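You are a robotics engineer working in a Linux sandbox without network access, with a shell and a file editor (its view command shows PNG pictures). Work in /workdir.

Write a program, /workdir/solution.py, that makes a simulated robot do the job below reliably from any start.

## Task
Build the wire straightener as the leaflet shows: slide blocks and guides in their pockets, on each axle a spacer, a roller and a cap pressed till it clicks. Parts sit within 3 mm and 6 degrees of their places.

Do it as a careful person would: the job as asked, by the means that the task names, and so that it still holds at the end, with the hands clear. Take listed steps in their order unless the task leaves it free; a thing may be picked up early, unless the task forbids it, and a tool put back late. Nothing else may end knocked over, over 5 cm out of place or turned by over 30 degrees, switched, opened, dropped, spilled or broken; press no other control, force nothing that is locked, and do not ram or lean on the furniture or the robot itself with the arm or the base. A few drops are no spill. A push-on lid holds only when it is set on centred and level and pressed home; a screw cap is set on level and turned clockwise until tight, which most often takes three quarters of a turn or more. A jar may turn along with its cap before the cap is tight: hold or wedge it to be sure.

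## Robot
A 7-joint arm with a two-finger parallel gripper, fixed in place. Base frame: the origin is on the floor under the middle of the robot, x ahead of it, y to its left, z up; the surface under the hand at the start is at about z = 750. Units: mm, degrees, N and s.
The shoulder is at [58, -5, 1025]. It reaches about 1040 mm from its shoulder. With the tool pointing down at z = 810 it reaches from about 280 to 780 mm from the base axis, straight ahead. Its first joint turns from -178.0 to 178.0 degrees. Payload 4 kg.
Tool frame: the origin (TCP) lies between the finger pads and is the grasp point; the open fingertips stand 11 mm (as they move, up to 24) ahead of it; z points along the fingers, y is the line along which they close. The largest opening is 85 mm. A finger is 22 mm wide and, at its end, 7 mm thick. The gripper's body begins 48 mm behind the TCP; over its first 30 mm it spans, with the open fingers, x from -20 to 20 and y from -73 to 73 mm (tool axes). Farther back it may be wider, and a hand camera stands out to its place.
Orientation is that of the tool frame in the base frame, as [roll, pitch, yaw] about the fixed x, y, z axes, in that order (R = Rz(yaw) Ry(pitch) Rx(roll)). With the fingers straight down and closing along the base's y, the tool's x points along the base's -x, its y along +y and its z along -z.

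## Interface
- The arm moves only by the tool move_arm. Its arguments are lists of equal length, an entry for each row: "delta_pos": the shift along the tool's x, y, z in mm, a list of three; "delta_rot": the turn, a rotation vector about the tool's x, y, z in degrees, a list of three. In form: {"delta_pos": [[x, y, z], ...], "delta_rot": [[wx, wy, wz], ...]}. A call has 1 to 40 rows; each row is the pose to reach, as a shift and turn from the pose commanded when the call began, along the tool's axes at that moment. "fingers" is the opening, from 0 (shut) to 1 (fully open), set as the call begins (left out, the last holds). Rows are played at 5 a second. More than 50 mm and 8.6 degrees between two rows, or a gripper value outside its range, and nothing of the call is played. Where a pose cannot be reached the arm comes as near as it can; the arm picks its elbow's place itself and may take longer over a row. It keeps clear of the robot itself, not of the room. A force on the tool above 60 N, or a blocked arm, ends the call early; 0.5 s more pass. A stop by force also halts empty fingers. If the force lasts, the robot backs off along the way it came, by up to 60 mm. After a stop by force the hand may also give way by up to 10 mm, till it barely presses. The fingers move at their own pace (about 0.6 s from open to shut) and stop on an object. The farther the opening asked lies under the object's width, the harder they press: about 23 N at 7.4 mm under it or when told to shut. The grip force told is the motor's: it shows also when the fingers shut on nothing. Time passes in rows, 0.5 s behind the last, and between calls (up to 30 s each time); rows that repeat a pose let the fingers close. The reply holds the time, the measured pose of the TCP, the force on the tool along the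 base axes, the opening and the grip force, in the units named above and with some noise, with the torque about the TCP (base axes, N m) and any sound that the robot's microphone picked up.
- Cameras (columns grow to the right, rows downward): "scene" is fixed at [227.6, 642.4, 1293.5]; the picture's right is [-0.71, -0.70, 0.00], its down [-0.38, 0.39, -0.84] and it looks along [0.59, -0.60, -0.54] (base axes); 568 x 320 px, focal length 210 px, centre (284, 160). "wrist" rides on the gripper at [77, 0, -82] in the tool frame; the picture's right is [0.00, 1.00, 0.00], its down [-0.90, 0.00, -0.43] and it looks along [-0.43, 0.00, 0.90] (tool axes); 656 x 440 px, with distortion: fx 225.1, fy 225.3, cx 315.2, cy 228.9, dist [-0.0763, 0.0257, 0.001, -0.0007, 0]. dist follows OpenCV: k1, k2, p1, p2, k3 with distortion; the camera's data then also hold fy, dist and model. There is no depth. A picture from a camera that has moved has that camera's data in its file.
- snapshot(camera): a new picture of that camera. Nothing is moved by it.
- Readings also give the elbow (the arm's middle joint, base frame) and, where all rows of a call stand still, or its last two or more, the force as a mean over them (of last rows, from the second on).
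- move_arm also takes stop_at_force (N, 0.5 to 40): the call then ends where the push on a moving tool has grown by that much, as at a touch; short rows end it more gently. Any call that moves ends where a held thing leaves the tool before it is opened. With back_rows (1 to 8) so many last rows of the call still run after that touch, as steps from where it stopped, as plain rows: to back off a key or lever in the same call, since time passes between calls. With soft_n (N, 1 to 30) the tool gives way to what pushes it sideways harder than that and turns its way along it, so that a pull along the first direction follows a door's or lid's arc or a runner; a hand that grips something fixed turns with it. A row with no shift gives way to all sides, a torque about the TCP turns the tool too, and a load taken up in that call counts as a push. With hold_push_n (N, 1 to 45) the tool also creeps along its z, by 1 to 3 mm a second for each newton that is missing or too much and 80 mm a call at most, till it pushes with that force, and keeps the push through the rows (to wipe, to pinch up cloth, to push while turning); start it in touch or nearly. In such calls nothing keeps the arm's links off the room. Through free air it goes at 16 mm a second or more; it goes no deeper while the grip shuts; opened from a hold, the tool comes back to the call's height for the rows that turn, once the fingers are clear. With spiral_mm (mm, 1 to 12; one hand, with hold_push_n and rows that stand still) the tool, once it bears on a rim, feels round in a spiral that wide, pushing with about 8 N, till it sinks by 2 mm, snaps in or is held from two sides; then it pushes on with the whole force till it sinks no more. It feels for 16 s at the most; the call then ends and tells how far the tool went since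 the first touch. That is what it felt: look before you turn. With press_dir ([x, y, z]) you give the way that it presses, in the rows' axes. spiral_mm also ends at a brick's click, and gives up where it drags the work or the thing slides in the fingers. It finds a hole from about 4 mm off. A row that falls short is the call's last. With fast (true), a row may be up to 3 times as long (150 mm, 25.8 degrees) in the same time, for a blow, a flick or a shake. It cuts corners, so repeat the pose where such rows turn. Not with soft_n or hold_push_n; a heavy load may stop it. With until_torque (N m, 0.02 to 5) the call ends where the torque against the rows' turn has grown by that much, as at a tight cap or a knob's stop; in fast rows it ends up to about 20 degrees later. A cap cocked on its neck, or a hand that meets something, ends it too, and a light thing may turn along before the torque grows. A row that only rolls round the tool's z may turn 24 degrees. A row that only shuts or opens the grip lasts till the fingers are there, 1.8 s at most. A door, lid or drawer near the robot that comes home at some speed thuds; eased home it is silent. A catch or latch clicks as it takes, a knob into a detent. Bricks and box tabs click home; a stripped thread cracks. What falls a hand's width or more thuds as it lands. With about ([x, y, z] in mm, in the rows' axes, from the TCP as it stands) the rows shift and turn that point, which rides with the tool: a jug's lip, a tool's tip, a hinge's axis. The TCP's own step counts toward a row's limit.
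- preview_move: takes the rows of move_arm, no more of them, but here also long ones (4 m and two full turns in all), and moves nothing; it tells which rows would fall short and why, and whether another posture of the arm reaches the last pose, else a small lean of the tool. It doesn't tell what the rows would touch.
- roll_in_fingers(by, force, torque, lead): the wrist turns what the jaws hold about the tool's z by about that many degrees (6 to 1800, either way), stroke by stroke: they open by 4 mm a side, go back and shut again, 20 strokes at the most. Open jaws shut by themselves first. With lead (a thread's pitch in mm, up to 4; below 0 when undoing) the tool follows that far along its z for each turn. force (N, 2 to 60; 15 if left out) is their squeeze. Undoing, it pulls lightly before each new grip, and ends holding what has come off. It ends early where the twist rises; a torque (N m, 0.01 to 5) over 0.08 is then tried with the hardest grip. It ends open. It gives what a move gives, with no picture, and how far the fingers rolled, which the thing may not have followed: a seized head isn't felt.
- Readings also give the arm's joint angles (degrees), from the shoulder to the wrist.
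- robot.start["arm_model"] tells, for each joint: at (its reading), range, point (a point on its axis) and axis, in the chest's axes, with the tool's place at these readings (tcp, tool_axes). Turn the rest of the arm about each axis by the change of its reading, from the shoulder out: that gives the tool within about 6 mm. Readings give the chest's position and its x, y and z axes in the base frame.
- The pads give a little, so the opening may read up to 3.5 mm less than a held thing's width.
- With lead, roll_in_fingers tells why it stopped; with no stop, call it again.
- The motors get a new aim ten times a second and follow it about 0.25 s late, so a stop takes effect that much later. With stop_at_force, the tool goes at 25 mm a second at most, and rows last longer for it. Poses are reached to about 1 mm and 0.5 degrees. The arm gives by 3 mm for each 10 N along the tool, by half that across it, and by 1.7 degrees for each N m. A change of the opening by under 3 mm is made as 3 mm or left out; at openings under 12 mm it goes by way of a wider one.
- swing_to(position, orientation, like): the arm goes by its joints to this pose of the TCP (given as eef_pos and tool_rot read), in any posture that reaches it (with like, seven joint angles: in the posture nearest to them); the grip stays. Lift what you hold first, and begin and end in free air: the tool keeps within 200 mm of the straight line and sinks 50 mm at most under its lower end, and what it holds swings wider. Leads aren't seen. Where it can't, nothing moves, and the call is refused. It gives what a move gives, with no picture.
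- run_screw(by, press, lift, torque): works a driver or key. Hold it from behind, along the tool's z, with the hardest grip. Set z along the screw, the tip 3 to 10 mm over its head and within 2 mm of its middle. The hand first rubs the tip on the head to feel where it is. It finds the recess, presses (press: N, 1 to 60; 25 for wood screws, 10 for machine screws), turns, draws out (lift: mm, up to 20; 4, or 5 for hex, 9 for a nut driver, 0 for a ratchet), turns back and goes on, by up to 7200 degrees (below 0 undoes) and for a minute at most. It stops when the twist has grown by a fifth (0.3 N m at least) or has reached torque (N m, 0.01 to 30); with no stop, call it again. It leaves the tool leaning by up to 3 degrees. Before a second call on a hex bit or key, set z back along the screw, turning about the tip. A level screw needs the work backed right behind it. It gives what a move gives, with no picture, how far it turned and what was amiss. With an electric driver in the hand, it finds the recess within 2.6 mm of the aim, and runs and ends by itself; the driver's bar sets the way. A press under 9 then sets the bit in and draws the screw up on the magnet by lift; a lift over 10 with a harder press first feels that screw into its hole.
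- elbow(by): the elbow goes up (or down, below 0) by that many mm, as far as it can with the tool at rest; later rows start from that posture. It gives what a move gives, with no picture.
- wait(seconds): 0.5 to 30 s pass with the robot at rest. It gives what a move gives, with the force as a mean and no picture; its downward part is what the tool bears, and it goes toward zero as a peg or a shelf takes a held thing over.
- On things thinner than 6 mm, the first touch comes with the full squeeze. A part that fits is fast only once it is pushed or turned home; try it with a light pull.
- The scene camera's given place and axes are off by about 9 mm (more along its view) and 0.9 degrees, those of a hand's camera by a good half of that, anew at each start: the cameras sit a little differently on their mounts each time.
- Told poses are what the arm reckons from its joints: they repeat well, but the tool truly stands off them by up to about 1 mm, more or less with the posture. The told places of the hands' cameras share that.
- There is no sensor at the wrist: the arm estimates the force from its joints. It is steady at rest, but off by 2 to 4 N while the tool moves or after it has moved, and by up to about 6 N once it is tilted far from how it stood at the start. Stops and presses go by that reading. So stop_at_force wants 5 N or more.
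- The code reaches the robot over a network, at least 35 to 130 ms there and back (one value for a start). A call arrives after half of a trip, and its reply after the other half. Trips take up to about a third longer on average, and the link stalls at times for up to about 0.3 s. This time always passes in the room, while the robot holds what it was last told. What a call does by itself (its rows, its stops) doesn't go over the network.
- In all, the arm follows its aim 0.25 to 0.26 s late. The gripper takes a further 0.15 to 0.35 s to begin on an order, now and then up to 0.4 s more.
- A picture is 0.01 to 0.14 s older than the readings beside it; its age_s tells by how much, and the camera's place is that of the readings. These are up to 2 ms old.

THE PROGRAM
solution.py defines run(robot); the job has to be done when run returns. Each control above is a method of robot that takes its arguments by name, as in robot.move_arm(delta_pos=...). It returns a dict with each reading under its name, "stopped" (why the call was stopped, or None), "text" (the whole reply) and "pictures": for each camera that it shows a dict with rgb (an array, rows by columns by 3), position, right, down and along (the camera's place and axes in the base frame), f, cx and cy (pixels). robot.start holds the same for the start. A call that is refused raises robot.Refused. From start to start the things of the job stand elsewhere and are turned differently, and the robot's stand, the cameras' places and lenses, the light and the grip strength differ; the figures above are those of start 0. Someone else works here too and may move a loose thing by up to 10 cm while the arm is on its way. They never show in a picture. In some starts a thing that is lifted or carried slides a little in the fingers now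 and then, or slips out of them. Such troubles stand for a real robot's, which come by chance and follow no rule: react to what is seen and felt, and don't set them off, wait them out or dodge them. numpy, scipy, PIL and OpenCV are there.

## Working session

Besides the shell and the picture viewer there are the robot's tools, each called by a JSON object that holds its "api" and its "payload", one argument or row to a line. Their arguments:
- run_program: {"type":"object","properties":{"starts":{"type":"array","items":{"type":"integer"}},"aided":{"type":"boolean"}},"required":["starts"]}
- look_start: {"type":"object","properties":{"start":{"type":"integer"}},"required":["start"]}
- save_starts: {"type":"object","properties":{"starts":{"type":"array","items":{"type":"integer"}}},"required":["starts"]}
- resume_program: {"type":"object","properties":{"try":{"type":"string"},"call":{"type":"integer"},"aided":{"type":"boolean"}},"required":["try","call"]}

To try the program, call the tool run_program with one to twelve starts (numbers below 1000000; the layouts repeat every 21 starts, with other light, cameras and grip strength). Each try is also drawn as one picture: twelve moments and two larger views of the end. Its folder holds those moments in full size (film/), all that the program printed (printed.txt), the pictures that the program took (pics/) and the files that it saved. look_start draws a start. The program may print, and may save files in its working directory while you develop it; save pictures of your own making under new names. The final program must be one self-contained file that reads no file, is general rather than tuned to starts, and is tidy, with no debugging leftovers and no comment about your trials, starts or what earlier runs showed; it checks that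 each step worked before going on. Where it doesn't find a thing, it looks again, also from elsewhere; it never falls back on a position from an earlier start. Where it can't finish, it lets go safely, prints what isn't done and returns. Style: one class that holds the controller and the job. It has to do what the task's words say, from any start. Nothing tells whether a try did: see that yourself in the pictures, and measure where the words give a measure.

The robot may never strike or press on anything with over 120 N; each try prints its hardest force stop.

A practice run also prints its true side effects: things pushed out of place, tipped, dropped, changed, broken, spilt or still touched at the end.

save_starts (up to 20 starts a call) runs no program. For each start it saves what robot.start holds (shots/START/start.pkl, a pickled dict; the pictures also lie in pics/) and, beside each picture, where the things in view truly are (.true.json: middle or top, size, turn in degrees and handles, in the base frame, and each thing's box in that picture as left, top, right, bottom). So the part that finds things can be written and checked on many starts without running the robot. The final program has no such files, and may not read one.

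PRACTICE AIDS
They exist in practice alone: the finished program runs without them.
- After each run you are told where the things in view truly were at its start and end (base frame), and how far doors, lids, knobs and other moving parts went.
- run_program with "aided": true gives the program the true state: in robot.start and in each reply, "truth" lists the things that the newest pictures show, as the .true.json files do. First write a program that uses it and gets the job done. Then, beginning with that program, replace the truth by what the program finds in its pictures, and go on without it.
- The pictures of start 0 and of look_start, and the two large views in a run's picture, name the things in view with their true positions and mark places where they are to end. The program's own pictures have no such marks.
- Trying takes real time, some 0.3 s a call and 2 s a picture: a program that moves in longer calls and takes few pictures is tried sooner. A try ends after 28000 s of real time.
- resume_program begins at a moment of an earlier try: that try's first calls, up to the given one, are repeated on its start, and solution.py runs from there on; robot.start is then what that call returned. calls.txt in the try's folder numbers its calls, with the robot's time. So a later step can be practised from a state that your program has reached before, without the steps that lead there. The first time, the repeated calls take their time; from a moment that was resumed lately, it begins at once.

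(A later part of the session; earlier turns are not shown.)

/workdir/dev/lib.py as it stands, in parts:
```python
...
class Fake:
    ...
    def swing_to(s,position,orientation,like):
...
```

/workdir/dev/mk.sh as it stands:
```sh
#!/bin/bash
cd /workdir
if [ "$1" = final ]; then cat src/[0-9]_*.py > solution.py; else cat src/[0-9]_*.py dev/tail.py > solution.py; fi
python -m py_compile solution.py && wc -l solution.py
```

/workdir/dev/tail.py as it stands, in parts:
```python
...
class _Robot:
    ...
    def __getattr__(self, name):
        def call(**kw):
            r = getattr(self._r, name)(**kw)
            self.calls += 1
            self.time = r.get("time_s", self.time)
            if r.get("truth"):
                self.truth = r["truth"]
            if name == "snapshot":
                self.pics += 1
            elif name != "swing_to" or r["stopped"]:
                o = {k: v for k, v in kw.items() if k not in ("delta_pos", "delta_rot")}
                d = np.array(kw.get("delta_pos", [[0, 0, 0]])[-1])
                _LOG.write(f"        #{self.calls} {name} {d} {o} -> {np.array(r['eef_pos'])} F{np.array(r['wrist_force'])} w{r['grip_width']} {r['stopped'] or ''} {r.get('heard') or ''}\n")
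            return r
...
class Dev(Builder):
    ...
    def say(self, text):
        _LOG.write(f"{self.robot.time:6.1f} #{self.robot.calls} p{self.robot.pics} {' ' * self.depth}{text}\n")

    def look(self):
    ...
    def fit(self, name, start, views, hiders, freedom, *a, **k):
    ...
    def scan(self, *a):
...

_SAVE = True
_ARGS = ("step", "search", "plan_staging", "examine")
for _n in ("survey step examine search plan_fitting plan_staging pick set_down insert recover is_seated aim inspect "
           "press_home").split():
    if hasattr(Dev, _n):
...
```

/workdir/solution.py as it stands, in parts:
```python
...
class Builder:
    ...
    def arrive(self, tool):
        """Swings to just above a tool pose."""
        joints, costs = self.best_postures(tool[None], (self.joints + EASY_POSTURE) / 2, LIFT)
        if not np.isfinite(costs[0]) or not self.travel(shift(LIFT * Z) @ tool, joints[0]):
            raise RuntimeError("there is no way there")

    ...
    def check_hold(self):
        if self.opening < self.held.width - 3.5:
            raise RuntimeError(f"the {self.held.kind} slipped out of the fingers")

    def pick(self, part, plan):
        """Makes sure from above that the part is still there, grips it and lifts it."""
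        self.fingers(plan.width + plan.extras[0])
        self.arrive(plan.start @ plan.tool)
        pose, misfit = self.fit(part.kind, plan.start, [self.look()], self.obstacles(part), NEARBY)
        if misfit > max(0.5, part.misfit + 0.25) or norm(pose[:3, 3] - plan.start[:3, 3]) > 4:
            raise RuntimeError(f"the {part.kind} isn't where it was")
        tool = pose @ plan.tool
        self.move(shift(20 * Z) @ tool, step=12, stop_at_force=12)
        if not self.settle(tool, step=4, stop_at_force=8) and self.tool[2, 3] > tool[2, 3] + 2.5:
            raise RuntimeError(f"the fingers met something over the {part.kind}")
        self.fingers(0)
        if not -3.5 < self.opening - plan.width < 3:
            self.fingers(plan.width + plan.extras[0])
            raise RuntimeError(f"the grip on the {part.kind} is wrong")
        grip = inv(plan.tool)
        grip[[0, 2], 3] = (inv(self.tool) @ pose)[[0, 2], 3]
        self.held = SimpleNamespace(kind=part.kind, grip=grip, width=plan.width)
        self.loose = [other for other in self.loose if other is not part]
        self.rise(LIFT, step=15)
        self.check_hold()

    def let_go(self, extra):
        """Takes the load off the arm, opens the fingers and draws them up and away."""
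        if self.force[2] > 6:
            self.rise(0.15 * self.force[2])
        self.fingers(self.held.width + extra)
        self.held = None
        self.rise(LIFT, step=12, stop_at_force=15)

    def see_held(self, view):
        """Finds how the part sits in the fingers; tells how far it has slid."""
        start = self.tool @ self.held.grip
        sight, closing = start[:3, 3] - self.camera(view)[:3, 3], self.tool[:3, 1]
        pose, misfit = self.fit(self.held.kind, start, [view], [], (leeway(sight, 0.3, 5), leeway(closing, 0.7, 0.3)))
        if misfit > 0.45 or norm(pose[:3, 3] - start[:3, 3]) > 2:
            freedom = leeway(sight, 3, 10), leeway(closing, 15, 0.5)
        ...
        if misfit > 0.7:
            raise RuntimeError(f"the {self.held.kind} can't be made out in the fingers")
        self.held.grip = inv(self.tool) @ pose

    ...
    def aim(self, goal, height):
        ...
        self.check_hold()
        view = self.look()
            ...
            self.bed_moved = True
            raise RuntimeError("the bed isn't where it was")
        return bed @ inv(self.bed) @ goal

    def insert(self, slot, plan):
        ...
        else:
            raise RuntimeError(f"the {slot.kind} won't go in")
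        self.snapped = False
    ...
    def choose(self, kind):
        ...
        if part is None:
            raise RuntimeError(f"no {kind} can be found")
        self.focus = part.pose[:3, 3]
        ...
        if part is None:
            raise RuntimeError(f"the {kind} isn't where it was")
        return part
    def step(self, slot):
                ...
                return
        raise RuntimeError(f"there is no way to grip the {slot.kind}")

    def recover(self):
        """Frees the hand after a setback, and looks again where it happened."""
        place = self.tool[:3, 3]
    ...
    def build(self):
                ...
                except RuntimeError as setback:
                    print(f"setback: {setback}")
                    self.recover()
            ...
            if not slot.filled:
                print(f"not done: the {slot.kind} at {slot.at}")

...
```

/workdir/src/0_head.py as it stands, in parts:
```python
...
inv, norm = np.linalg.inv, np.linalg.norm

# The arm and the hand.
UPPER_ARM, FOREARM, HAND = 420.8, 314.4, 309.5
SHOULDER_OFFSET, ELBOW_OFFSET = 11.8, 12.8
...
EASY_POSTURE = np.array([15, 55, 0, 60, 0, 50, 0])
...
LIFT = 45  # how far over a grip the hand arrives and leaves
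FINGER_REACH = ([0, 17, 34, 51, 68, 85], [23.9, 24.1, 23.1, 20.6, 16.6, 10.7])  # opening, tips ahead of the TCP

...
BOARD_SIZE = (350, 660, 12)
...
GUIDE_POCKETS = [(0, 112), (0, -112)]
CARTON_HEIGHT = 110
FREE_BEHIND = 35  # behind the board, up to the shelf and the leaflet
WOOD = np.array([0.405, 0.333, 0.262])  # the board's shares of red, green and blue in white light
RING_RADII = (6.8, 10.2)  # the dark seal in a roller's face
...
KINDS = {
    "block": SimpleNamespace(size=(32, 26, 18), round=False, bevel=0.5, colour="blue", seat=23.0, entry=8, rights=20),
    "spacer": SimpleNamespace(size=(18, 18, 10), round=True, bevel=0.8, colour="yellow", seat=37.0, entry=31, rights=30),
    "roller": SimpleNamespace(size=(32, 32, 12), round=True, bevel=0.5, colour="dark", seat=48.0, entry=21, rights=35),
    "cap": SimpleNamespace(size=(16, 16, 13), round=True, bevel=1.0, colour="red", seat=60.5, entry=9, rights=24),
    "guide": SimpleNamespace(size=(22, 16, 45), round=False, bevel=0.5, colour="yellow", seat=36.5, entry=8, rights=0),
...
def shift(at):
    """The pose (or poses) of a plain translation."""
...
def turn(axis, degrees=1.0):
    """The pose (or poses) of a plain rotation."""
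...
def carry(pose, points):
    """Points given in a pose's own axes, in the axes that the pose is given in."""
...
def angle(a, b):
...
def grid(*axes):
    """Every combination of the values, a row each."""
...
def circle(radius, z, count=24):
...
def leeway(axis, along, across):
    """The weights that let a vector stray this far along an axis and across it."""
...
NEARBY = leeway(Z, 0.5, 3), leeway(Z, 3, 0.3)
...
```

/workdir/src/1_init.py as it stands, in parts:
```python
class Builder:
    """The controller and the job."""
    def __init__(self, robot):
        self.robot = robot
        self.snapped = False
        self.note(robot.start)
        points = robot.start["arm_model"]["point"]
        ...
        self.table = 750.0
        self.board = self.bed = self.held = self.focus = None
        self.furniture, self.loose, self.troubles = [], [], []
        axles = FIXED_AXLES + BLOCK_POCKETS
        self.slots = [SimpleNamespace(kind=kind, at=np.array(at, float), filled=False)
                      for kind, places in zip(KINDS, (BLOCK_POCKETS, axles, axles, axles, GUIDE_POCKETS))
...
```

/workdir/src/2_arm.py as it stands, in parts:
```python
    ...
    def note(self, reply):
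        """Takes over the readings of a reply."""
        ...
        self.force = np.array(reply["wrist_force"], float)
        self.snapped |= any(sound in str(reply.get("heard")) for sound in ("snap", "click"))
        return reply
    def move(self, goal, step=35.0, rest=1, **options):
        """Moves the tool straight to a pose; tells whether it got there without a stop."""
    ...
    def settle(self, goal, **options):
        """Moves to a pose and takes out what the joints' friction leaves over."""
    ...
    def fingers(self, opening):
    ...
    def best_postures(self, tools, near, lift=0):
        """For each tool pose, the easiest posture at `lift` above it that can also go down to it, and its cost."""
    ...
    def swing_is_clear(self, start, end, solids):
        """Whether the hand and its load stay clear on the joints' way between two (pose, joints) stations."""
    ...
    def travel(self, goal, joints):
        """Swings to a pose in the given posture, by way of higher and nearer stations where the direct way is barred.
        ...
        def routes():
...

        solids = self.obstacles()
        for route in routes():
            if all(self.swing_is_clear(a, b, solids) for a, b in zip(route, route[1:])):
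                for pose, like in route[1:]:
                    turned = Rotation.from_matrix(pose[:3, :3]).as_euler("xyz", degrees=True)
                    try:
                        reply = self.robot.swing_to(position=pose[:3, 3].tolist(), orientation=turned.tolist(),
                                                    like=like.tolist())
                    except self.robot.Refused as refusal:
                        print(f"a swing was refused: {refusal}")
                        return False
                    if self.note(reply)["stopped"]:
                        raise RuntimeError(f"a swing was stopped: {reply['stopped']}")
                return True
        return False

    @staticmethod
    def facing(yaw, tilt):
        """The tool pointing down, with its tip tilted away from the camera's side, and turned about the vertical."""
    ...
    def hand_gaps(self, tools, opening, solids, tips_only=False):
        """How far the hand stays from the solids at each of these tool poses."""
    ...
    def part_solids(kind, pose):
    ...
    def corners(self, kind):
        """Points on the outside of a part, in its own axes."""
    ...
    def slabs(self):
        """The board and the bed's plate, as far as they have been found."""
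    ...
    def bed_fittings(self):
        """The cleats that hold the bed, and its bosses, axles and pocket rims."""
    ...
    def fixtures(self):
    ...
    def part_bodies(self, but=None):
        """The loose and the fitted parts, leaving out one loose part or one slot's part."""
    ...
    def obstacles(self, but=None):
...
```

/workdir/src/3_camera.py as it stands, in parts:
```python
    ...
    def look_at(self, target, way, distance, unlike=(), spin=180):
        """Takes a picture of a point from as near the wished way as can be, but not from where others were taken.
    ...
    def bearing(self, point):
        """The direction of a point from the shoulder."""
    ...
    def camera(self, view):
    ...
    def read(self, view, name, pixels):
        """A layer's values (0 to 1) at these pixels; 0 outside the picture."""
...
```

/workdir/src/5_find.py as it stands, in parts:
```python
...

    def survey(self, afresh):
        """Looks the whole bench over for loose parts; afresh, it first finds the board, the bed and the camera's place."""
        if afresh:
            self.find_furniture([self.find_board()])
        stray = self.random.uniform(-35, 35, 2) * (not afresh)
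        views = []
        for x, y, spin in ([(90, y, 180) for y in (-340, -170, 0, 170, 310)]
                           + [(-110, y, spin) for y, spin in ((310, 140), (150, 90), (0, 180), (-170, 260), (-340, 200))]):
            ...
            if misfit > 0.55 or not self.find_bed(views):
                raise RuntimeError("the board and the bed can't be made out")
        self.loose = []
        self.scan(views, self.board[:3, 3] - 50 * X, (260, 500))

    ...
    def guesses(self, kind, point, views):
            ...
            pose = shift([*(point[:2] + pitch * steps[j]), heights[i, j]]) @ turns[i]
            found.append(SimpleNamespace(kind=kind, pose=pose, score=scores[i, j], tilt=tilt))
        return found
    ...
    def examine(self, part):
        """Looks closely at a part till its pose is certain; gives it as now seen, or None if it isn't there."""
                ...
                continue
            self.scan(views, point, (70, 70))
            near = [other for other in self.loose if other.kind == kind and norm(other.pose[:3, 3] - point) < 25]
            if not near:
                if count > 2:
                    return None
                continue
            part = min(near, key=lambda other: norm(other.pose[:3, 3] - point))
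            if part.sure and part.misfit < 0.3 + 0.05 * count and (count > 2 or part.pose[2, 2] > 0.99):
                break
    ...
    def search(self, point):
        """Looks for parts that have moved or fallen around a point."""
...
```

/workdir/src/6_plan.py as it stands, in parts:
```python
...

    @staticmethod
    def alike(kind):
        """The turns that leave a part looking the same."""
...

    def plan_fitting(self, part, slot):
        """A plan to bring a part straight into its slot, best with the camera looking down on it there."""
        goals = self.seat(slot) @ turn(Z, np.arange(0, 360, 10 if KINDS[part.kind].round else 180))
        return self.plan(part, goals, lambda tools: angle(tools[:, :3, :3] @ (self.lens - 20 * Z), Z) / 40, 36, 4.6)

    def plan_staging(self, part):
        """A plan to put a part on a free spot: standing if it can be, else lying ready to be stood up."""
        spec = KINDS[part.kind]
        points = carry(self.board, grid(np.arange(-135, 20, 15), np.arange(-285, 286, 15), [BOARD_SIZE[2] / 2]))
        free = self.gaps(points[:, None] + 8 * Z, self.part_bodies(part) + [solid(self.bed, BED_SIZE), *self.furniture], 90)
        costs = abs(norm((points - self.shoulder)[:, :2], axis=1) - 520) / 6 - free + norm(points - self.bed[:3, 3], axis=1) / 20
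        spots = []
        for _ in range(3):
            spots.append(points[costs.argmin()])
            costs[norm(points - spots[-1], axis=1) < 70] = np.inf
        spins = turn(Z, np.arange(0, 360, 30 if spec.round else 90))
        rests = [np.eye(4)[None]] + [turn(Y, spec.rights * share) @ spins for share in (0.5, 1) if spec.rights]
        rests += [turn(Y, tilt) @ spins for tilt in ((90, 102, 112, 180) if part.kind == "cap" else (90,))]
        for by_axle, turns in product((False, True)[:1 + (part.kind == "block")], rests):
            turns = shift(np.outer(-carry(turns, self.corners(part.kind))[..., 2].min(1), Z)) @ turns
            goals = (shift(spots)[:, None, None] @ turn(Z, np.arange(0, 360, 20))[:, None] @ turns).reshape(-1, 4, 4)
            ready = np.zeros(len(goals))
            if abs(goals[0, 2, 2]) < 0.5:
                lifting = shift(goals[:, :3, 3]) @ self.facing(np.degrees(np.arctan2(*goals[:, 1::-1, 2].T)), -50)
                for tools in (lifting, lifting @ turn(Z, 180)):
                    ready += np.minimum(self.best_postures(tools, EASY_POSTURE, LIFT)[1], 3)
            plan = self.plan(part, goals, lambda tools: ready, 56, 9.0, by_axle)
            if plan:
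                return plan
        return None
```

View /tmp/a.png

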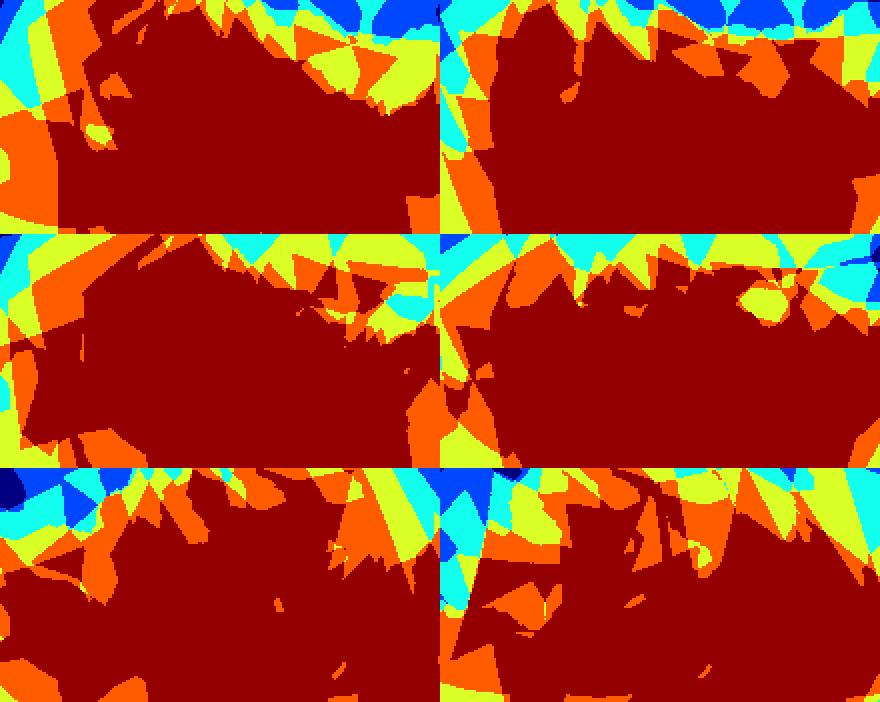

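```bash
cd /workdir && export OMP_NUM_THREADS=1 OPENBLAS_NUM_THREADS=1 && python - <<'E'
def sub(p,old,new):
    s=open(p).read(); assert s.count(old)==1,(p,old,s.count(old)); open(p,'w').write(s.replace(old,new))
s=open('src/5_find.py').read()
old=s[s.index("        for x, y, spin in ([(90"):s.index("        if afresh:\n            if not self.calibrate")]
sub('src/5_find.py',old,'''        for x, ys, spin in ((120, SURVEY_ROW, 180), (-10, SURVEY_ROW[::-1], 180), (-125, SURVEY_ROW, 0)):
            views += [self.look_at(target, Z - 0.2 * X, 250, spin=spin)
                      for target in carry(self.board, grid([x], ys, [0]) + [*stray, 0])]
''')
sub('src/5_find.py','''                raise RuntimeError("the board and the bed can't be made out")
''','''                raise RuntimeError("the board and the bed can't be made out")
            self.oriented = True
''')
sub('src/5_find.py','''    def survey(self, afresh):
        """Looks the whole bench over for loose parts; afresh, it first finds the board, the bed and the camera's place."""
        if afresh:''','''    def survey(self):
        """Looks the bench over for loose parts; where need be, it first finds the board, the bed and the camera's place."""
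        afresh = not self.oriented
        if afresh:''')
sub('src/0_head.py','''CARTON_HEIGHT = 110
''','''CARTON_HEIGHT = 110
SURVEY_ROW = (-350, -180, 0, 170, 320)  # where the camera looks, along the board
''')
sub('src/1_init.py','''        self.board = self.bed = self.held = self.focus = None
''','''        self.board = self.bed = self.held = None
        self.oriented = False  # whether the camera's place, the board and the bed are known
        self.focus = self.target = None  # the place where a part is being fetched, and the slot that is being filled
''')
sub('src/1_init.py','filled=False)','filled=False, tries=0, presses=0)')
sub('src/1_init.py','''        self.snapped = False
''','''        self.clicked = False
''')
sub('src/2_arm.py','self.snapped |=','self.clicked |=')
s=open('src/2_arm.py').read()
old=s[s.index("        solids = self.obstacles()\n        for route in routes"):s.index("    @staticmethod\n    def facing")]
sub('src/2_arm.py',old,'''        solids = self.obstacles()
        for route in routes():
            if all(self.swing_is_clear(a, b, solids) for a, b in zip(route, route[1:])) and self.swing(*route[1]):
                return all(self.swing(*station) for station in route[2:])
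        return False

    def swing(self, pose, joints):
        """Goes by the joints to a pose; tells whether the arm found a way."""
        turned = Rotation.from_matrix(pose[:3, :3]).as_euler("xyz", degrees=True)
        try:
            reply = self.robot.swing_to(position=pose[:3, 3].tolist(), orientation=turned.tolist(), like=joints.tolist())
        except self.robot.Refused:
            return False
        if self.note(reply)["stopped"]:
            raise RuntimeError(f"a swing was cut short: {reply['stopped']}")
        return True

''')
sub('src/2_arm.py','''        for _ in range(3):
            if not self.move(goal, **options):
                return False
            if norm(self.tool[:3, 3] - goal[:3, 3]) < 0.45:''','''        for slack in (0.6, 0.8, 1.0):
            if not self.move(goal, **options):
                return False
            if norm(self.tool[:2, 3] - goal[:2, 3]) < slack and abs(self.tool[2, 3] - goal[2, 3]) < slack:''')
s=open('src/6_plan.py').read()
old=s[s.index("    def plan_fitting"):]
sub('src/6_plan.py',old,'''    def plan_fitting(self, part, slot):
        """A plan to bring a part straight into its slot, best with the camera looking down on it there."""
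        def view_costs(tools):
            return angle(tools[:, :3, :3] @ (self.lens - 20 * Z), Z) / 40

        goals = self.seat(slot) @ turn(Z, np.arange(0, 360, 10 if KINDS[part.kind].round else 180))
        return self.plan(part, goals, view_costs, 36, 4.3 + 0.3 * slot.tries)

    def free_poses(self, kind, but=None):
        """Poses on the free spots of the board, by ways to rest: standing first, then tilted, then lying."""
        spec = KINDS[kind]
        points = carry(self.board, grid(np.arange(-135, 20, 15), np.arange(-285, 286, 15), [BOARD_SIZE[2] / 2]))
        free = self.gaps(points[:, None] + 8 * Z, self.part_bodies(but) + self.slabs()[1:] + self.furniture, 90)
        reach = norm((points - self.shoulder)[:, :2], axis=1)
        costs = abs(reach - 520) / 6 - free + norm(points - self.bed[:3, 3], axis=1) / 20
        spots = []
        for _ in range(3):
            spots.append(points[costs.argmin()])
            costs[norm(points - spots[-1], axis=1) < 70] = np.inf
        spins = turn(Z, np.arange(0, 360, 30 if spec.round else 90))
        rests = [np.eye(4)[None]] + [turn(Y, spec.rights * share) @ spins for share in (0.5, 1) if spec.rights]
        rests += [turn(Y, tilt) @ spins for tilt in ((90, 102, 112, 180) if kind == "cap" else (90,))]
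        places = shift(spots)[:, None, None] @ turn(Z, np.arange(0, 360, 20))[:, None]
        return [(places @ shift(np.outer(-carry(turns, self.corners(kind))[..., 2].min(1), Z)) @ turns).reshape(-1, 4, 4)
                for turns in rests]

    def plan_staging(self, part):
        """A plan to put a part on a free spot: standing if it can be, else lying so that it can be stood up from there."""
        for by_axle, goals in product((False, True)[:1 + (part.kind == "block")], self.free_poses(part.kind, part)):
            costs = np.zeros(len(goals))
            if abs(goals[0, 2, 2]) < 0.5:
                lifting = shift(goals[:, :3, 3]) @ self.facing(np.degrees(np.arctan2(*goals[:, 1::-1, 2].T)), -50)
                for tools in (lifting, lifting @ turn(Z, 180)):
                    costs += np.minimum(self.best_postures(tools, EASY_POSTURE, LIFT)[1], 3)
            plan = self.plan(part, goals, lambda tools: costs, 56, 12.0, by_axle)
            if plan:
                return plan
        return None
''')
E
cat > src/7_job.py <<'E'

    # ---------------------------------------------------------------- handling parts

    def arrive(self, tool):
        """Swings to just above a tool pose."""
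        joints, costs = self.best_postures(tool[None], (self.joints + EASY_POSTURE) / 2, LIFT)
        if not np.isfinite(costs[0]) or not self.travel(shift(LIFT * Z) @ tool, joints[0]):
            raise RuntimeError("there is no way there")

    def rise(self, by, **options):
        return self.move(shift(by * Z) @ self.tool, **options)

    def holds(self):
        return self.held is not None and self.opening > self.held.width - 3.5

    def check_hold(self):
        if not self.holds():
            raise RuntimeError(f"the {self.held.kind} slipped out of the fingers")

    def pick(self, part, plan):
        """Makes sure from above that the part is still there, grips it and lifts it."""
        self.focus = part.pose[:3, 3]
        self.fingers(plan.width + plan.extras[0])
        self.arrive(plan.start @ plan.tool)
        pose, misfit = self.fit(part.kind, plan.start, [self.look()], self.obstacles(part), NEARBY)
        if misfit > max(0.5, part.misfit + 0.25) or norm(pose[:3, 3] - plan.start[:3, 3]) > 4:
            raise RuntimeError(f"the {part.kind} isn't where it was")
        tool = pose @ plan.tool
        if self.move(shift(20 * Z) @ tool, step=12, stop_at_force=10):
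            self.settle(tool, step=4, stop_at_force=8)
        if self.tool[2, 3] > tool[2, 3] + 2.5:
            raise RuntimeError(f"the fingers met something over the {part.kind}")
        self.fingers(0)
        if not -3.5 < self.opening - plan.width < 3:
            self.fingers(plan.width + plan.extras[0])
            raise RuntimeError(f"the grip on the {part.kind} is wrong")
        grip = inv(plan.tool)
        grip[[0, 2], 3] = (inv(self.tool) @ pose)[[0, 2], 3]
        self.held = SimpleNamespace(kind=part.kind, grip=grip, width=plan.width)
        self.loose = [other for other in self.loose if other is not part]
        self.rise(LIFT, step=15)
        self.check_hold()

    def let_go(self, extra):
        """Takes the load off the arm, opens the fingers and draws them up and away."""
        if self.force[2] > 6:
            self.rise(0.15 * self.force[2])
        self.fingers(self.held.width + extra)
        self.held = None
        self.rise(LIFT, step=12)

    def see_held(self, view):
        """Finds how the part sits in the fingers, also where it has slid."""
        start = self.tool @ self.held.grip
        sight, closing = start[:3, 3] - self.camera(view)[:3, 3], self.tool[:3, 1]
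        pose, misfit = self.fit(self.held.kind, start, [view], [], (leeway(sight, 0.3, 5), leeway(closing, 0.7, 0.3)))
        if misfit > 0.45 or norm(pose[:3, 3] - start[:3, 3]) > 2.5:
            freedom = leeway(sight, 3, 10), leeway(closing, 15, 0.5)
            slid, fault = min((self.fit(self.held.kind, shift(self.tool[:3, :3] @ by) @ start, [view], [], freedom)
                               for by in grid([-4, 0, 4], [0], [0, 5, 10])), key=lambda found: found[1])
            if fault < misfit - 0.08:
                pose, misfit = slid, fault
        if misfit > 0.7:
            raise RuntimeError(f"the {self.held.kind} can't be made out in the fingers")
        self.held.grip = inv(self.tool) @ pose

    def set_down(self, goal, extra):
        """Puts the held part down at a free pose."""
        self.arrive(goal @ inv(self.held.grip))
        self.check_hold()
        tool = goal @ inv(self.held.grip)
        if self.move(shift(12 * Z) @ tool, step=12, stop_at_force=10):
            self.move(shift(-3 * Z) @ tool, step=1.5, stop_at_force=6)
        self.check_hold()
        self.loose.append(SimpleNamespace(kind=self.held.kind, pose=goal, misfit=0.0, sure=False, marked=Z))
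        self.let_go(extra)

    def put_aside(self):
        """Sets the held part down as upright as its grip allows."""
        rests = self.free_poses(self.held.kind)
        goals = np.vstack(rests)
        tools = goals @ inv(self.held.grip)
        costs = np.repeat(np.arange(len(rests)), [len(poses) for poses in rests]) + (angle(tools[:, :3, 2], -Z) / 35) ** 2
        costs += self.best_postures(tools, self.joints, LIFT)[1]
        best = np.argsort(costs)[:60]
        gaps = self.hand_gaps(tools[best], self.held.width + 10, self.obstacles())
        self.set_down(goals[best[np.argmin(costs[best] + np.maximum(1 - gaps, 0))]], 10)

    def see_bed(self, views):
        """The small shift that takes the bed from its known pose to where these views show it."""
        hiders = self.bed_fittings() + self.part_bodies()
        if self.held:
            hiders += self.part_solids(self.held.kind, self.tool @ self.held.grip)
        bed, misfit = self.fit("bed", self.bed, views, hiders, NEARBY)
        if misfit > 0.6 or norm(bed[:3, 3] - self.bed[:3, 3]) > 5:
            self.oriented = False
            raise RuntimeError("the bed isn't where it was")
        return bed @ inv(self.bed)

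    def aim(self, goal, height):
        """Holds the part this high over its seat and takes a picture of both; gives the seat's pose as seen there."""
        self.move(shift(height * Z) @ goal @ inv(self.held.grip), step=10, rest=2, stop_at_force=10)
        self.check_hold()
        view = self.look()
        self.see_held(view)
        return self.see_bed([view]) @ goal

    def feel_home(self, seat):
        """Lowers the held part and, once it has found its way in, pushes it home; tells whether it is there."""
        def height():
            return (self.tool @ self.held.grip)[2, 3] - seat[2, 3]

        kind = self.held.kind
        self.rise(-height() - 2.5, step=2, stop_at_force=8)
        self.check_hold()
        if height() < KINDS[kind].entry - 4.5:
            for force in (14, 20):
                if not (self.clicked if kind == "cap" else height() < 1.2):
                    self.rise(-height() - force / 3, step=1, stop_at_force=force)
                    self.check_hold()
            if height() < (4 if kind == "cap" else 2.5):
                return True
        self.rise(max(KINDS[kind].entry + 4 - height(), 4), step=6)
        return False

    def insert(self, slot, plan):
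        """Brings the held part over its slot, feels it down to its seat and makes sure that it sits there."""
        entry = KINDS[slot.kind].entry
        self.arrive(plan.goal @ inv(self.held.grip))
        self.check_hold()
        self.target, self.clicked = slot, False
        for offsets in (np.zeros((1, 3)), np.vstack([0 * Z, circle(1.6, 0, 6)]), circle(3, 0, 8)):
            seat = self.aim(plan.goal, entry + 7)
            for offset in offsets:
                if not self.settle(shift(offset + (entry + 4) * Z) @ seat @ inv(self.held.grip), stop_at_force=8):
                    raise RuntimeError(f"something is in the {slot.kind}'s way")
                if self.feel_home(seat):
                    self.let_go(plan.extras[1])
                    slot.presses = MOST_PRESSES if self.clicked else 0
                    self.note_seated([slot], [self.look()])
                    if not slot.filled:
                        raise RuntimeError(f"the {slot.kind} isn't seen in its place")
                    return
        raise RuntimeError(f"the {slot.kind} won't go in")

    def press(self, slot):
        """Presses a cap with an edge of the shut fingertips till it clicks."""
        slot.presses += 1
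        self.fingers(0)
        top = self.seat(slot)[:3, 3] + KINDS["cap"].size[2] / 2 * Z
        edge = shift([9, 0, -np.interp(0, *FINGER_REACH)])
        tools = shift(top) @ self.facing(self.bearing(top) + np.arange(0, 360, 20), -3) @ edge
        costs = self.best_postures(tools, self.joints, LIFT)[1] + 10 * (self.hand_gaps(tools, 0, self.fixtures()) < 3)
        tool = tools[costs.argmin()]
        self.arrive(tool)
        self.clicked = False
        self.settle(shift(8 * Z) @ tool, step=10, stop_at_force=8)
        self.rise(-20, step=1, stop_at_force=14 + 8 * slot.presses)
        self.rise(LIFT, step=12)
        if self.clicked:
            slot.presses = MOST_PRESSES

    def note_seated(self, slots, views):
        """Notes which of these slots the views show filled."""
        moved = self.see_bed(views)
        for slot in slots:
            seat = moved @ self.seat(slot)
            pose, misfit = self.fit(slot.kind, seat, views, self.obstacles(slot), NEARBY)
            slot.filled = misfit < 0.7 and norm(pose[:3, 3] - seat[:3, 3]) < 3

    def inspect(self, slots):
        """Looks at the bed from several sides to see which of these slots are filled."""
        views = []
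        for way in (Z - 0.5 * Y, Z - 0.6 * X, Z + 0.5 * Y):
            views.append(self.look_at(self.bed[:3, 3] + 40 * Z + 80 * way[1] * Y, way, 190, views))
        self.note_seated(slots, views)

    # ---------------------------------------------------------------- the job

    def stack(self, slot):
        """The slots under this one and those over it."""
        same = [other for other in self.slots if (other.at == slot.at).all()]
        place = [other is slot for other in same].index(True)
        return same[:place], same[place + 1:]

    def open_slots(self):
        """The slots that can be filled now, in the leaflet's order."""
        return [slot for slot in self.slots if not slot.filled and all(under.filled for under in self.stack(slot)[0])]

    def choose(self, kind):
        """The loose part of a kind that promises the least trouble; where there is doubt, as seen from close by."""
        def troubles(part):
            return sum(norm(part.pose[:2, 3] - place[:2]) < 25 for place in self.troubles)

        def effort(part):
            return troubles(part) + part.misfit + 0.3 * (part.pose[2, 2] < 0.9) + norm(part.pose[:3, 3] - self.shoulder) / 2000

        if not any(part.kind == kind for part in self.loose):
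            self.survey()
        part = min((part for part in self.loose if part.kind == kind), key=effort, default=None)
        if part is None:
            raise RuntimeError(f"no {kind} can be found")
        self.focus = part.pose[:3, 3]
        if troubles(part) or not part.sure or part.misfit > 0.35 or part.pose[2, 2] < 0.99:
            part = self.examine(part)
        if part is None:
            raise RuntimeError(f"the {kind} isn't where it was")
        return part

    def step(self, slot):
        """Fits a part into the slot, or else brings that part or a neighbour in its way to a better place."""
        slot.tries += 1
        part = self.choose(slot.kind)
        plan = self.plan_fitting(part, slot)
        if plan:
            self.pick(part, plan)
            self.insert(slot, plan)
            return
        for other in sorted(self.loose, key=lambda other: norm(other.pose[:3, 3] - part.pose[:3, 3])):
            plan = norm(other.pose[:3, 3] - part.pose[:3, 3]) < 70 and self.plan_staging(other)
            if plan:
                self.pick(other, plan)
                self.set_down(plan.goal, plan.extras[1])
                return
        raise RuntimeError(f"there is no way to grip the {slot.kind}")

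    def free_hand(self):
        """Lifts the hand clear and sets down what it holds; gives the place where a part has slipped out, if one has."""
        place = None
        if self.held:
            self.fingers(0)
            if not self.holds():
                place, self.held = self.tool[:3, 3], None
        if self.tool[2, 3] < self.table + CLEAR_HEIGHT:
            self.rise(self.table + CLEAR_HEIGHT - self.tool[2, 3], step=12)
        if self.held:
            self.put_aside()
        return place

    def recover(self):
        """Frees the hand after a setback, and looks again where it happened."""
        if self.focus is not None:
            self.troubles.append(self.focus)
        fetching, slipped = self.held is None, self.free_hand()
        if not self.oriented:
            return
        if self.target or (slipped is not None and norm(slipped[:2] - self.bed[:2, 3]) < 160):
            waiting = self.open_slots()
            self.inspect([slot for slot in waiting if slot.kind == waiting[0].kind])
        if slipped is not None:
            self.search(slipped)
        elif self.target and not self.target.filled:
            self.search(self.seat(self.target)[:3, 3])
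        elif fetching and self.focus is not None and not self.target:
            self.search(self.focus)

    def advance(self):
        """Does the next thing that is to be done; tells whether there was one."""
        self.focus = self.target = None
        unpressed = [slot for slot in self.slots if slot.kind == "cap" and slot.filled and slot.presses < MOST_PRESSES]
        waiting = [slot for slot in self.open_slots() if slot.tries < MOST_TRIES]
        doubtful = [part for part in self.loose if part.misfit > 0.5 and not part.examined]
        if not self.oriented:
            self.survey()
        elif unpressed:
            self.press(unpressed[0])
        elif waiting and doubtful:
            doubtful[0].examined = True
            self.examine(doubtful[0])
        elif waiting:
            self.step(waiting[0])
        else:
            return False
        return True

    def build(self):
        """Works through the leaflet, recovering from setbacks, and tells what isn't done."""
        setbacks, troubled, inspections = 0, False, 0
        while setbacks < MOST_SETBACKS and inspections < 3:
            try:
                if troubled:
                    self.recover()
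                troubled = False
                if not self.advance():
                    inspections += 1
                    shown = [slot for slot in self.slots if slot.filled and not any(over.filled for over in self.stack(slot)[1])]
                    self.inspect(shown)
                    if all(slot.filled for slot in shown):
                        break
            except RuntimeError as setback:
                print(f"setback: {setback}")
                setbacks, troubled = setbacks + 1, True
        self.finish()

    def finish(self):
        """Leaves the hand empty and clear of the work."""
        try:
            self.free_hand()
        except RuntimeError:
            if self.held:
                self.rise(self.table - self.tool[2, 3], step=4, stop_at_force=6)
                self.let_go(10)
        missing = [f"the {slot.kind} at {slot.at.tolist()}" for slot in self.slots if not slot.filled]
        print("not done: " + ", ".join(missing) if missing else "the straightener is built")


def run(robot):
    Builder(robot).build()
E
python - <<'E'
def sub(p,old,new):
    s=open(p).read(); assert s.count(old)==1,(p,old,s.count(old)); open(p,'w').write(s.replace(old,new))
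sub('/workdir/src/0_head.py','''FINGER_REACH =''','''CLEAR_HEIGHT = 150  # of the tool over the table, clear of the kit
FINGER_REACH =''')
sub('/workdir/src/0_head.py','''# The arm and the hand.
''','''MOST_TRIES, MOST_PRESSES, MOST_SETBACKS = 9, 2, 40  # for a slot, for a cap, in all

# The arm and the hand.
''')
sub('/workdir/src/5_find.py','score=scores[i, j], tilt=tilt))','score=scores[i, j], tilt=tilt, examined=False))')
sub('/workdir/src/5_find.py','''            part = min(near, key=lambda other: norm(other.pose[:3, 3] - point))
''','''            part = min(near, key=lambda other: norm(other.pose[:3, 3] - point))
''')
sub('/workdir/src/5_find.py','''            self.scan(views, point, (70, 70))
''','''            self.scan(views, point, (70, 70))
            for other in self.loose:
                other.examined |= norm(other.pose[:3, 3] - point) < 40
''')
sub('/workdir/src/7_job.py','sure=False, marked=Z))','sure=False, marked=Z,\n                                          examined=False))')
sub('/workdir/dev/tail.py','"press_home"','"press put_aside note_seated"')
sub('/workdir/dev/tail.py','''f"{self.robot.time:6.1f} #''','''f"{self.robot.time:6.1f} r{_time.time() - _T0:.0f} #''')
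sub('/workdir/dev/tail.py','''_SAVE = True
''','''_SAVE = True
_T0 = _time.time()
''')
sub('/workdir/dev/tail.py','''{r['stopped'] or ''}''','''{(r['stopped'] or '')[:70]}''')
E
dev/mk.sh
```

```text
1453 solution.py
```

{"api": "run_program", "payload": {
  "starts": [4],
  "aided": true
}}

```text
start 4: the program ran to its end; ended at 688 s after 402 calls; force stops 0; side effects: none; picture: runs/010_start4/film.png
truly, at the start (base frame, mm): blue slide block middle [535.0, 319.0, 786.0], turned 4.0 degrees; blue slide block middle [482.0, 299.0, 786.0], turned 44.0 degrees; yellow wire guide middle [561.0, -176.0, 784.0], turned 54.0 degrees; yellow wire guide middle [682.0, -249.0, 772.0], turned 115.0 degrees; brass spacer middle [542.0, -55.0, 767.0], turned 67.0 degrees; grooved steel roller middle [620.0, 217.0, 768.0], turned 34.0 degrees; brass spacer middle [713.0, -38.0, 767.0], turned 98.0 degrees; grooved steel roller middle [653.0, 432.0, 768.0], turned 103.0 degrees; brass spacer middle [520.0, 85.0, 767.0], turned -153.0 degrees; grooved steel roller middle [597.0, 433.0, 768.0], turned 168.0 degrees; brass spacer middle [570.0, 105.0, 767.0], turned 105.0 degrees; brass spacer middle [683.0, -194.0, 767.0], turned 151.0 degrees; grooved steel roller middle [527.0, 133.0, 768.0], turned 103.0 degrees; red axle cap middle [607.0, -275.0, 756.0], turned 109.0 degrees; red axle cap middle [486.0, 34.0, 768.0], turned -31.0 degrees; red axle cap middle [666.0, 199.0, 768.0], turned 153.0 degrees
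truly, at the end (base frame, mm): blue slide block middle [722.0, 98.0, 800.0], turned -90.0 degrees; blue slide block middle [722.0, 163.0, 800.0], turned 90.0 degrees; yellow wire guide middle [736.0, 243.0, 798.0], turned 90.0 degrees; yellow wire guide middle [736.0, 18.0, 798.0], turned 90.0 degrees; grooved steel roller middle [750.0, 131.0, 810.0], turned 39.0 degrees; grooved steel roller middle [722.0, 97.0, 810.0], turned 153.0 degrees; grooved steel roller middle [750.0, 65.0, 810.0], turned 134.0 degrees; grooved steel roller middle [722.0, 163.0, 810.0], turned 50.0 degrees; grooved steel roller middle [751.0, 196.0, 810.0], turned 82.0 degrees; red axle cap middle [722.0, 163.0, 823.0], turned -82.0 degrees; red axle cap middle [722.0, 98.0, 823.0], turned 179.0 degrees; red axle cap middle [750.0, 196.0, 823.0], turned 31.0 degrees; red axle cap middle [750.0, 64.0, 823.0], turned 154.0 degrees; red axle cap middle [750.0, 130.0, 823.0], turned -156.0 degrees; straightener bed middle [736.0, 130.0, 793.0], turned -90.0 degrees; straightener kit board middle [635.0, 130.0, 759.0], turned -90.0 degrees
camera calibrated on 1607 matches, to 0.15 mm
setback: the spacer isn't seen in its place
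setback: the spacer isn't seen in its place
the straightener is built
sim 688s calls 402 pics 83 real 791s
```

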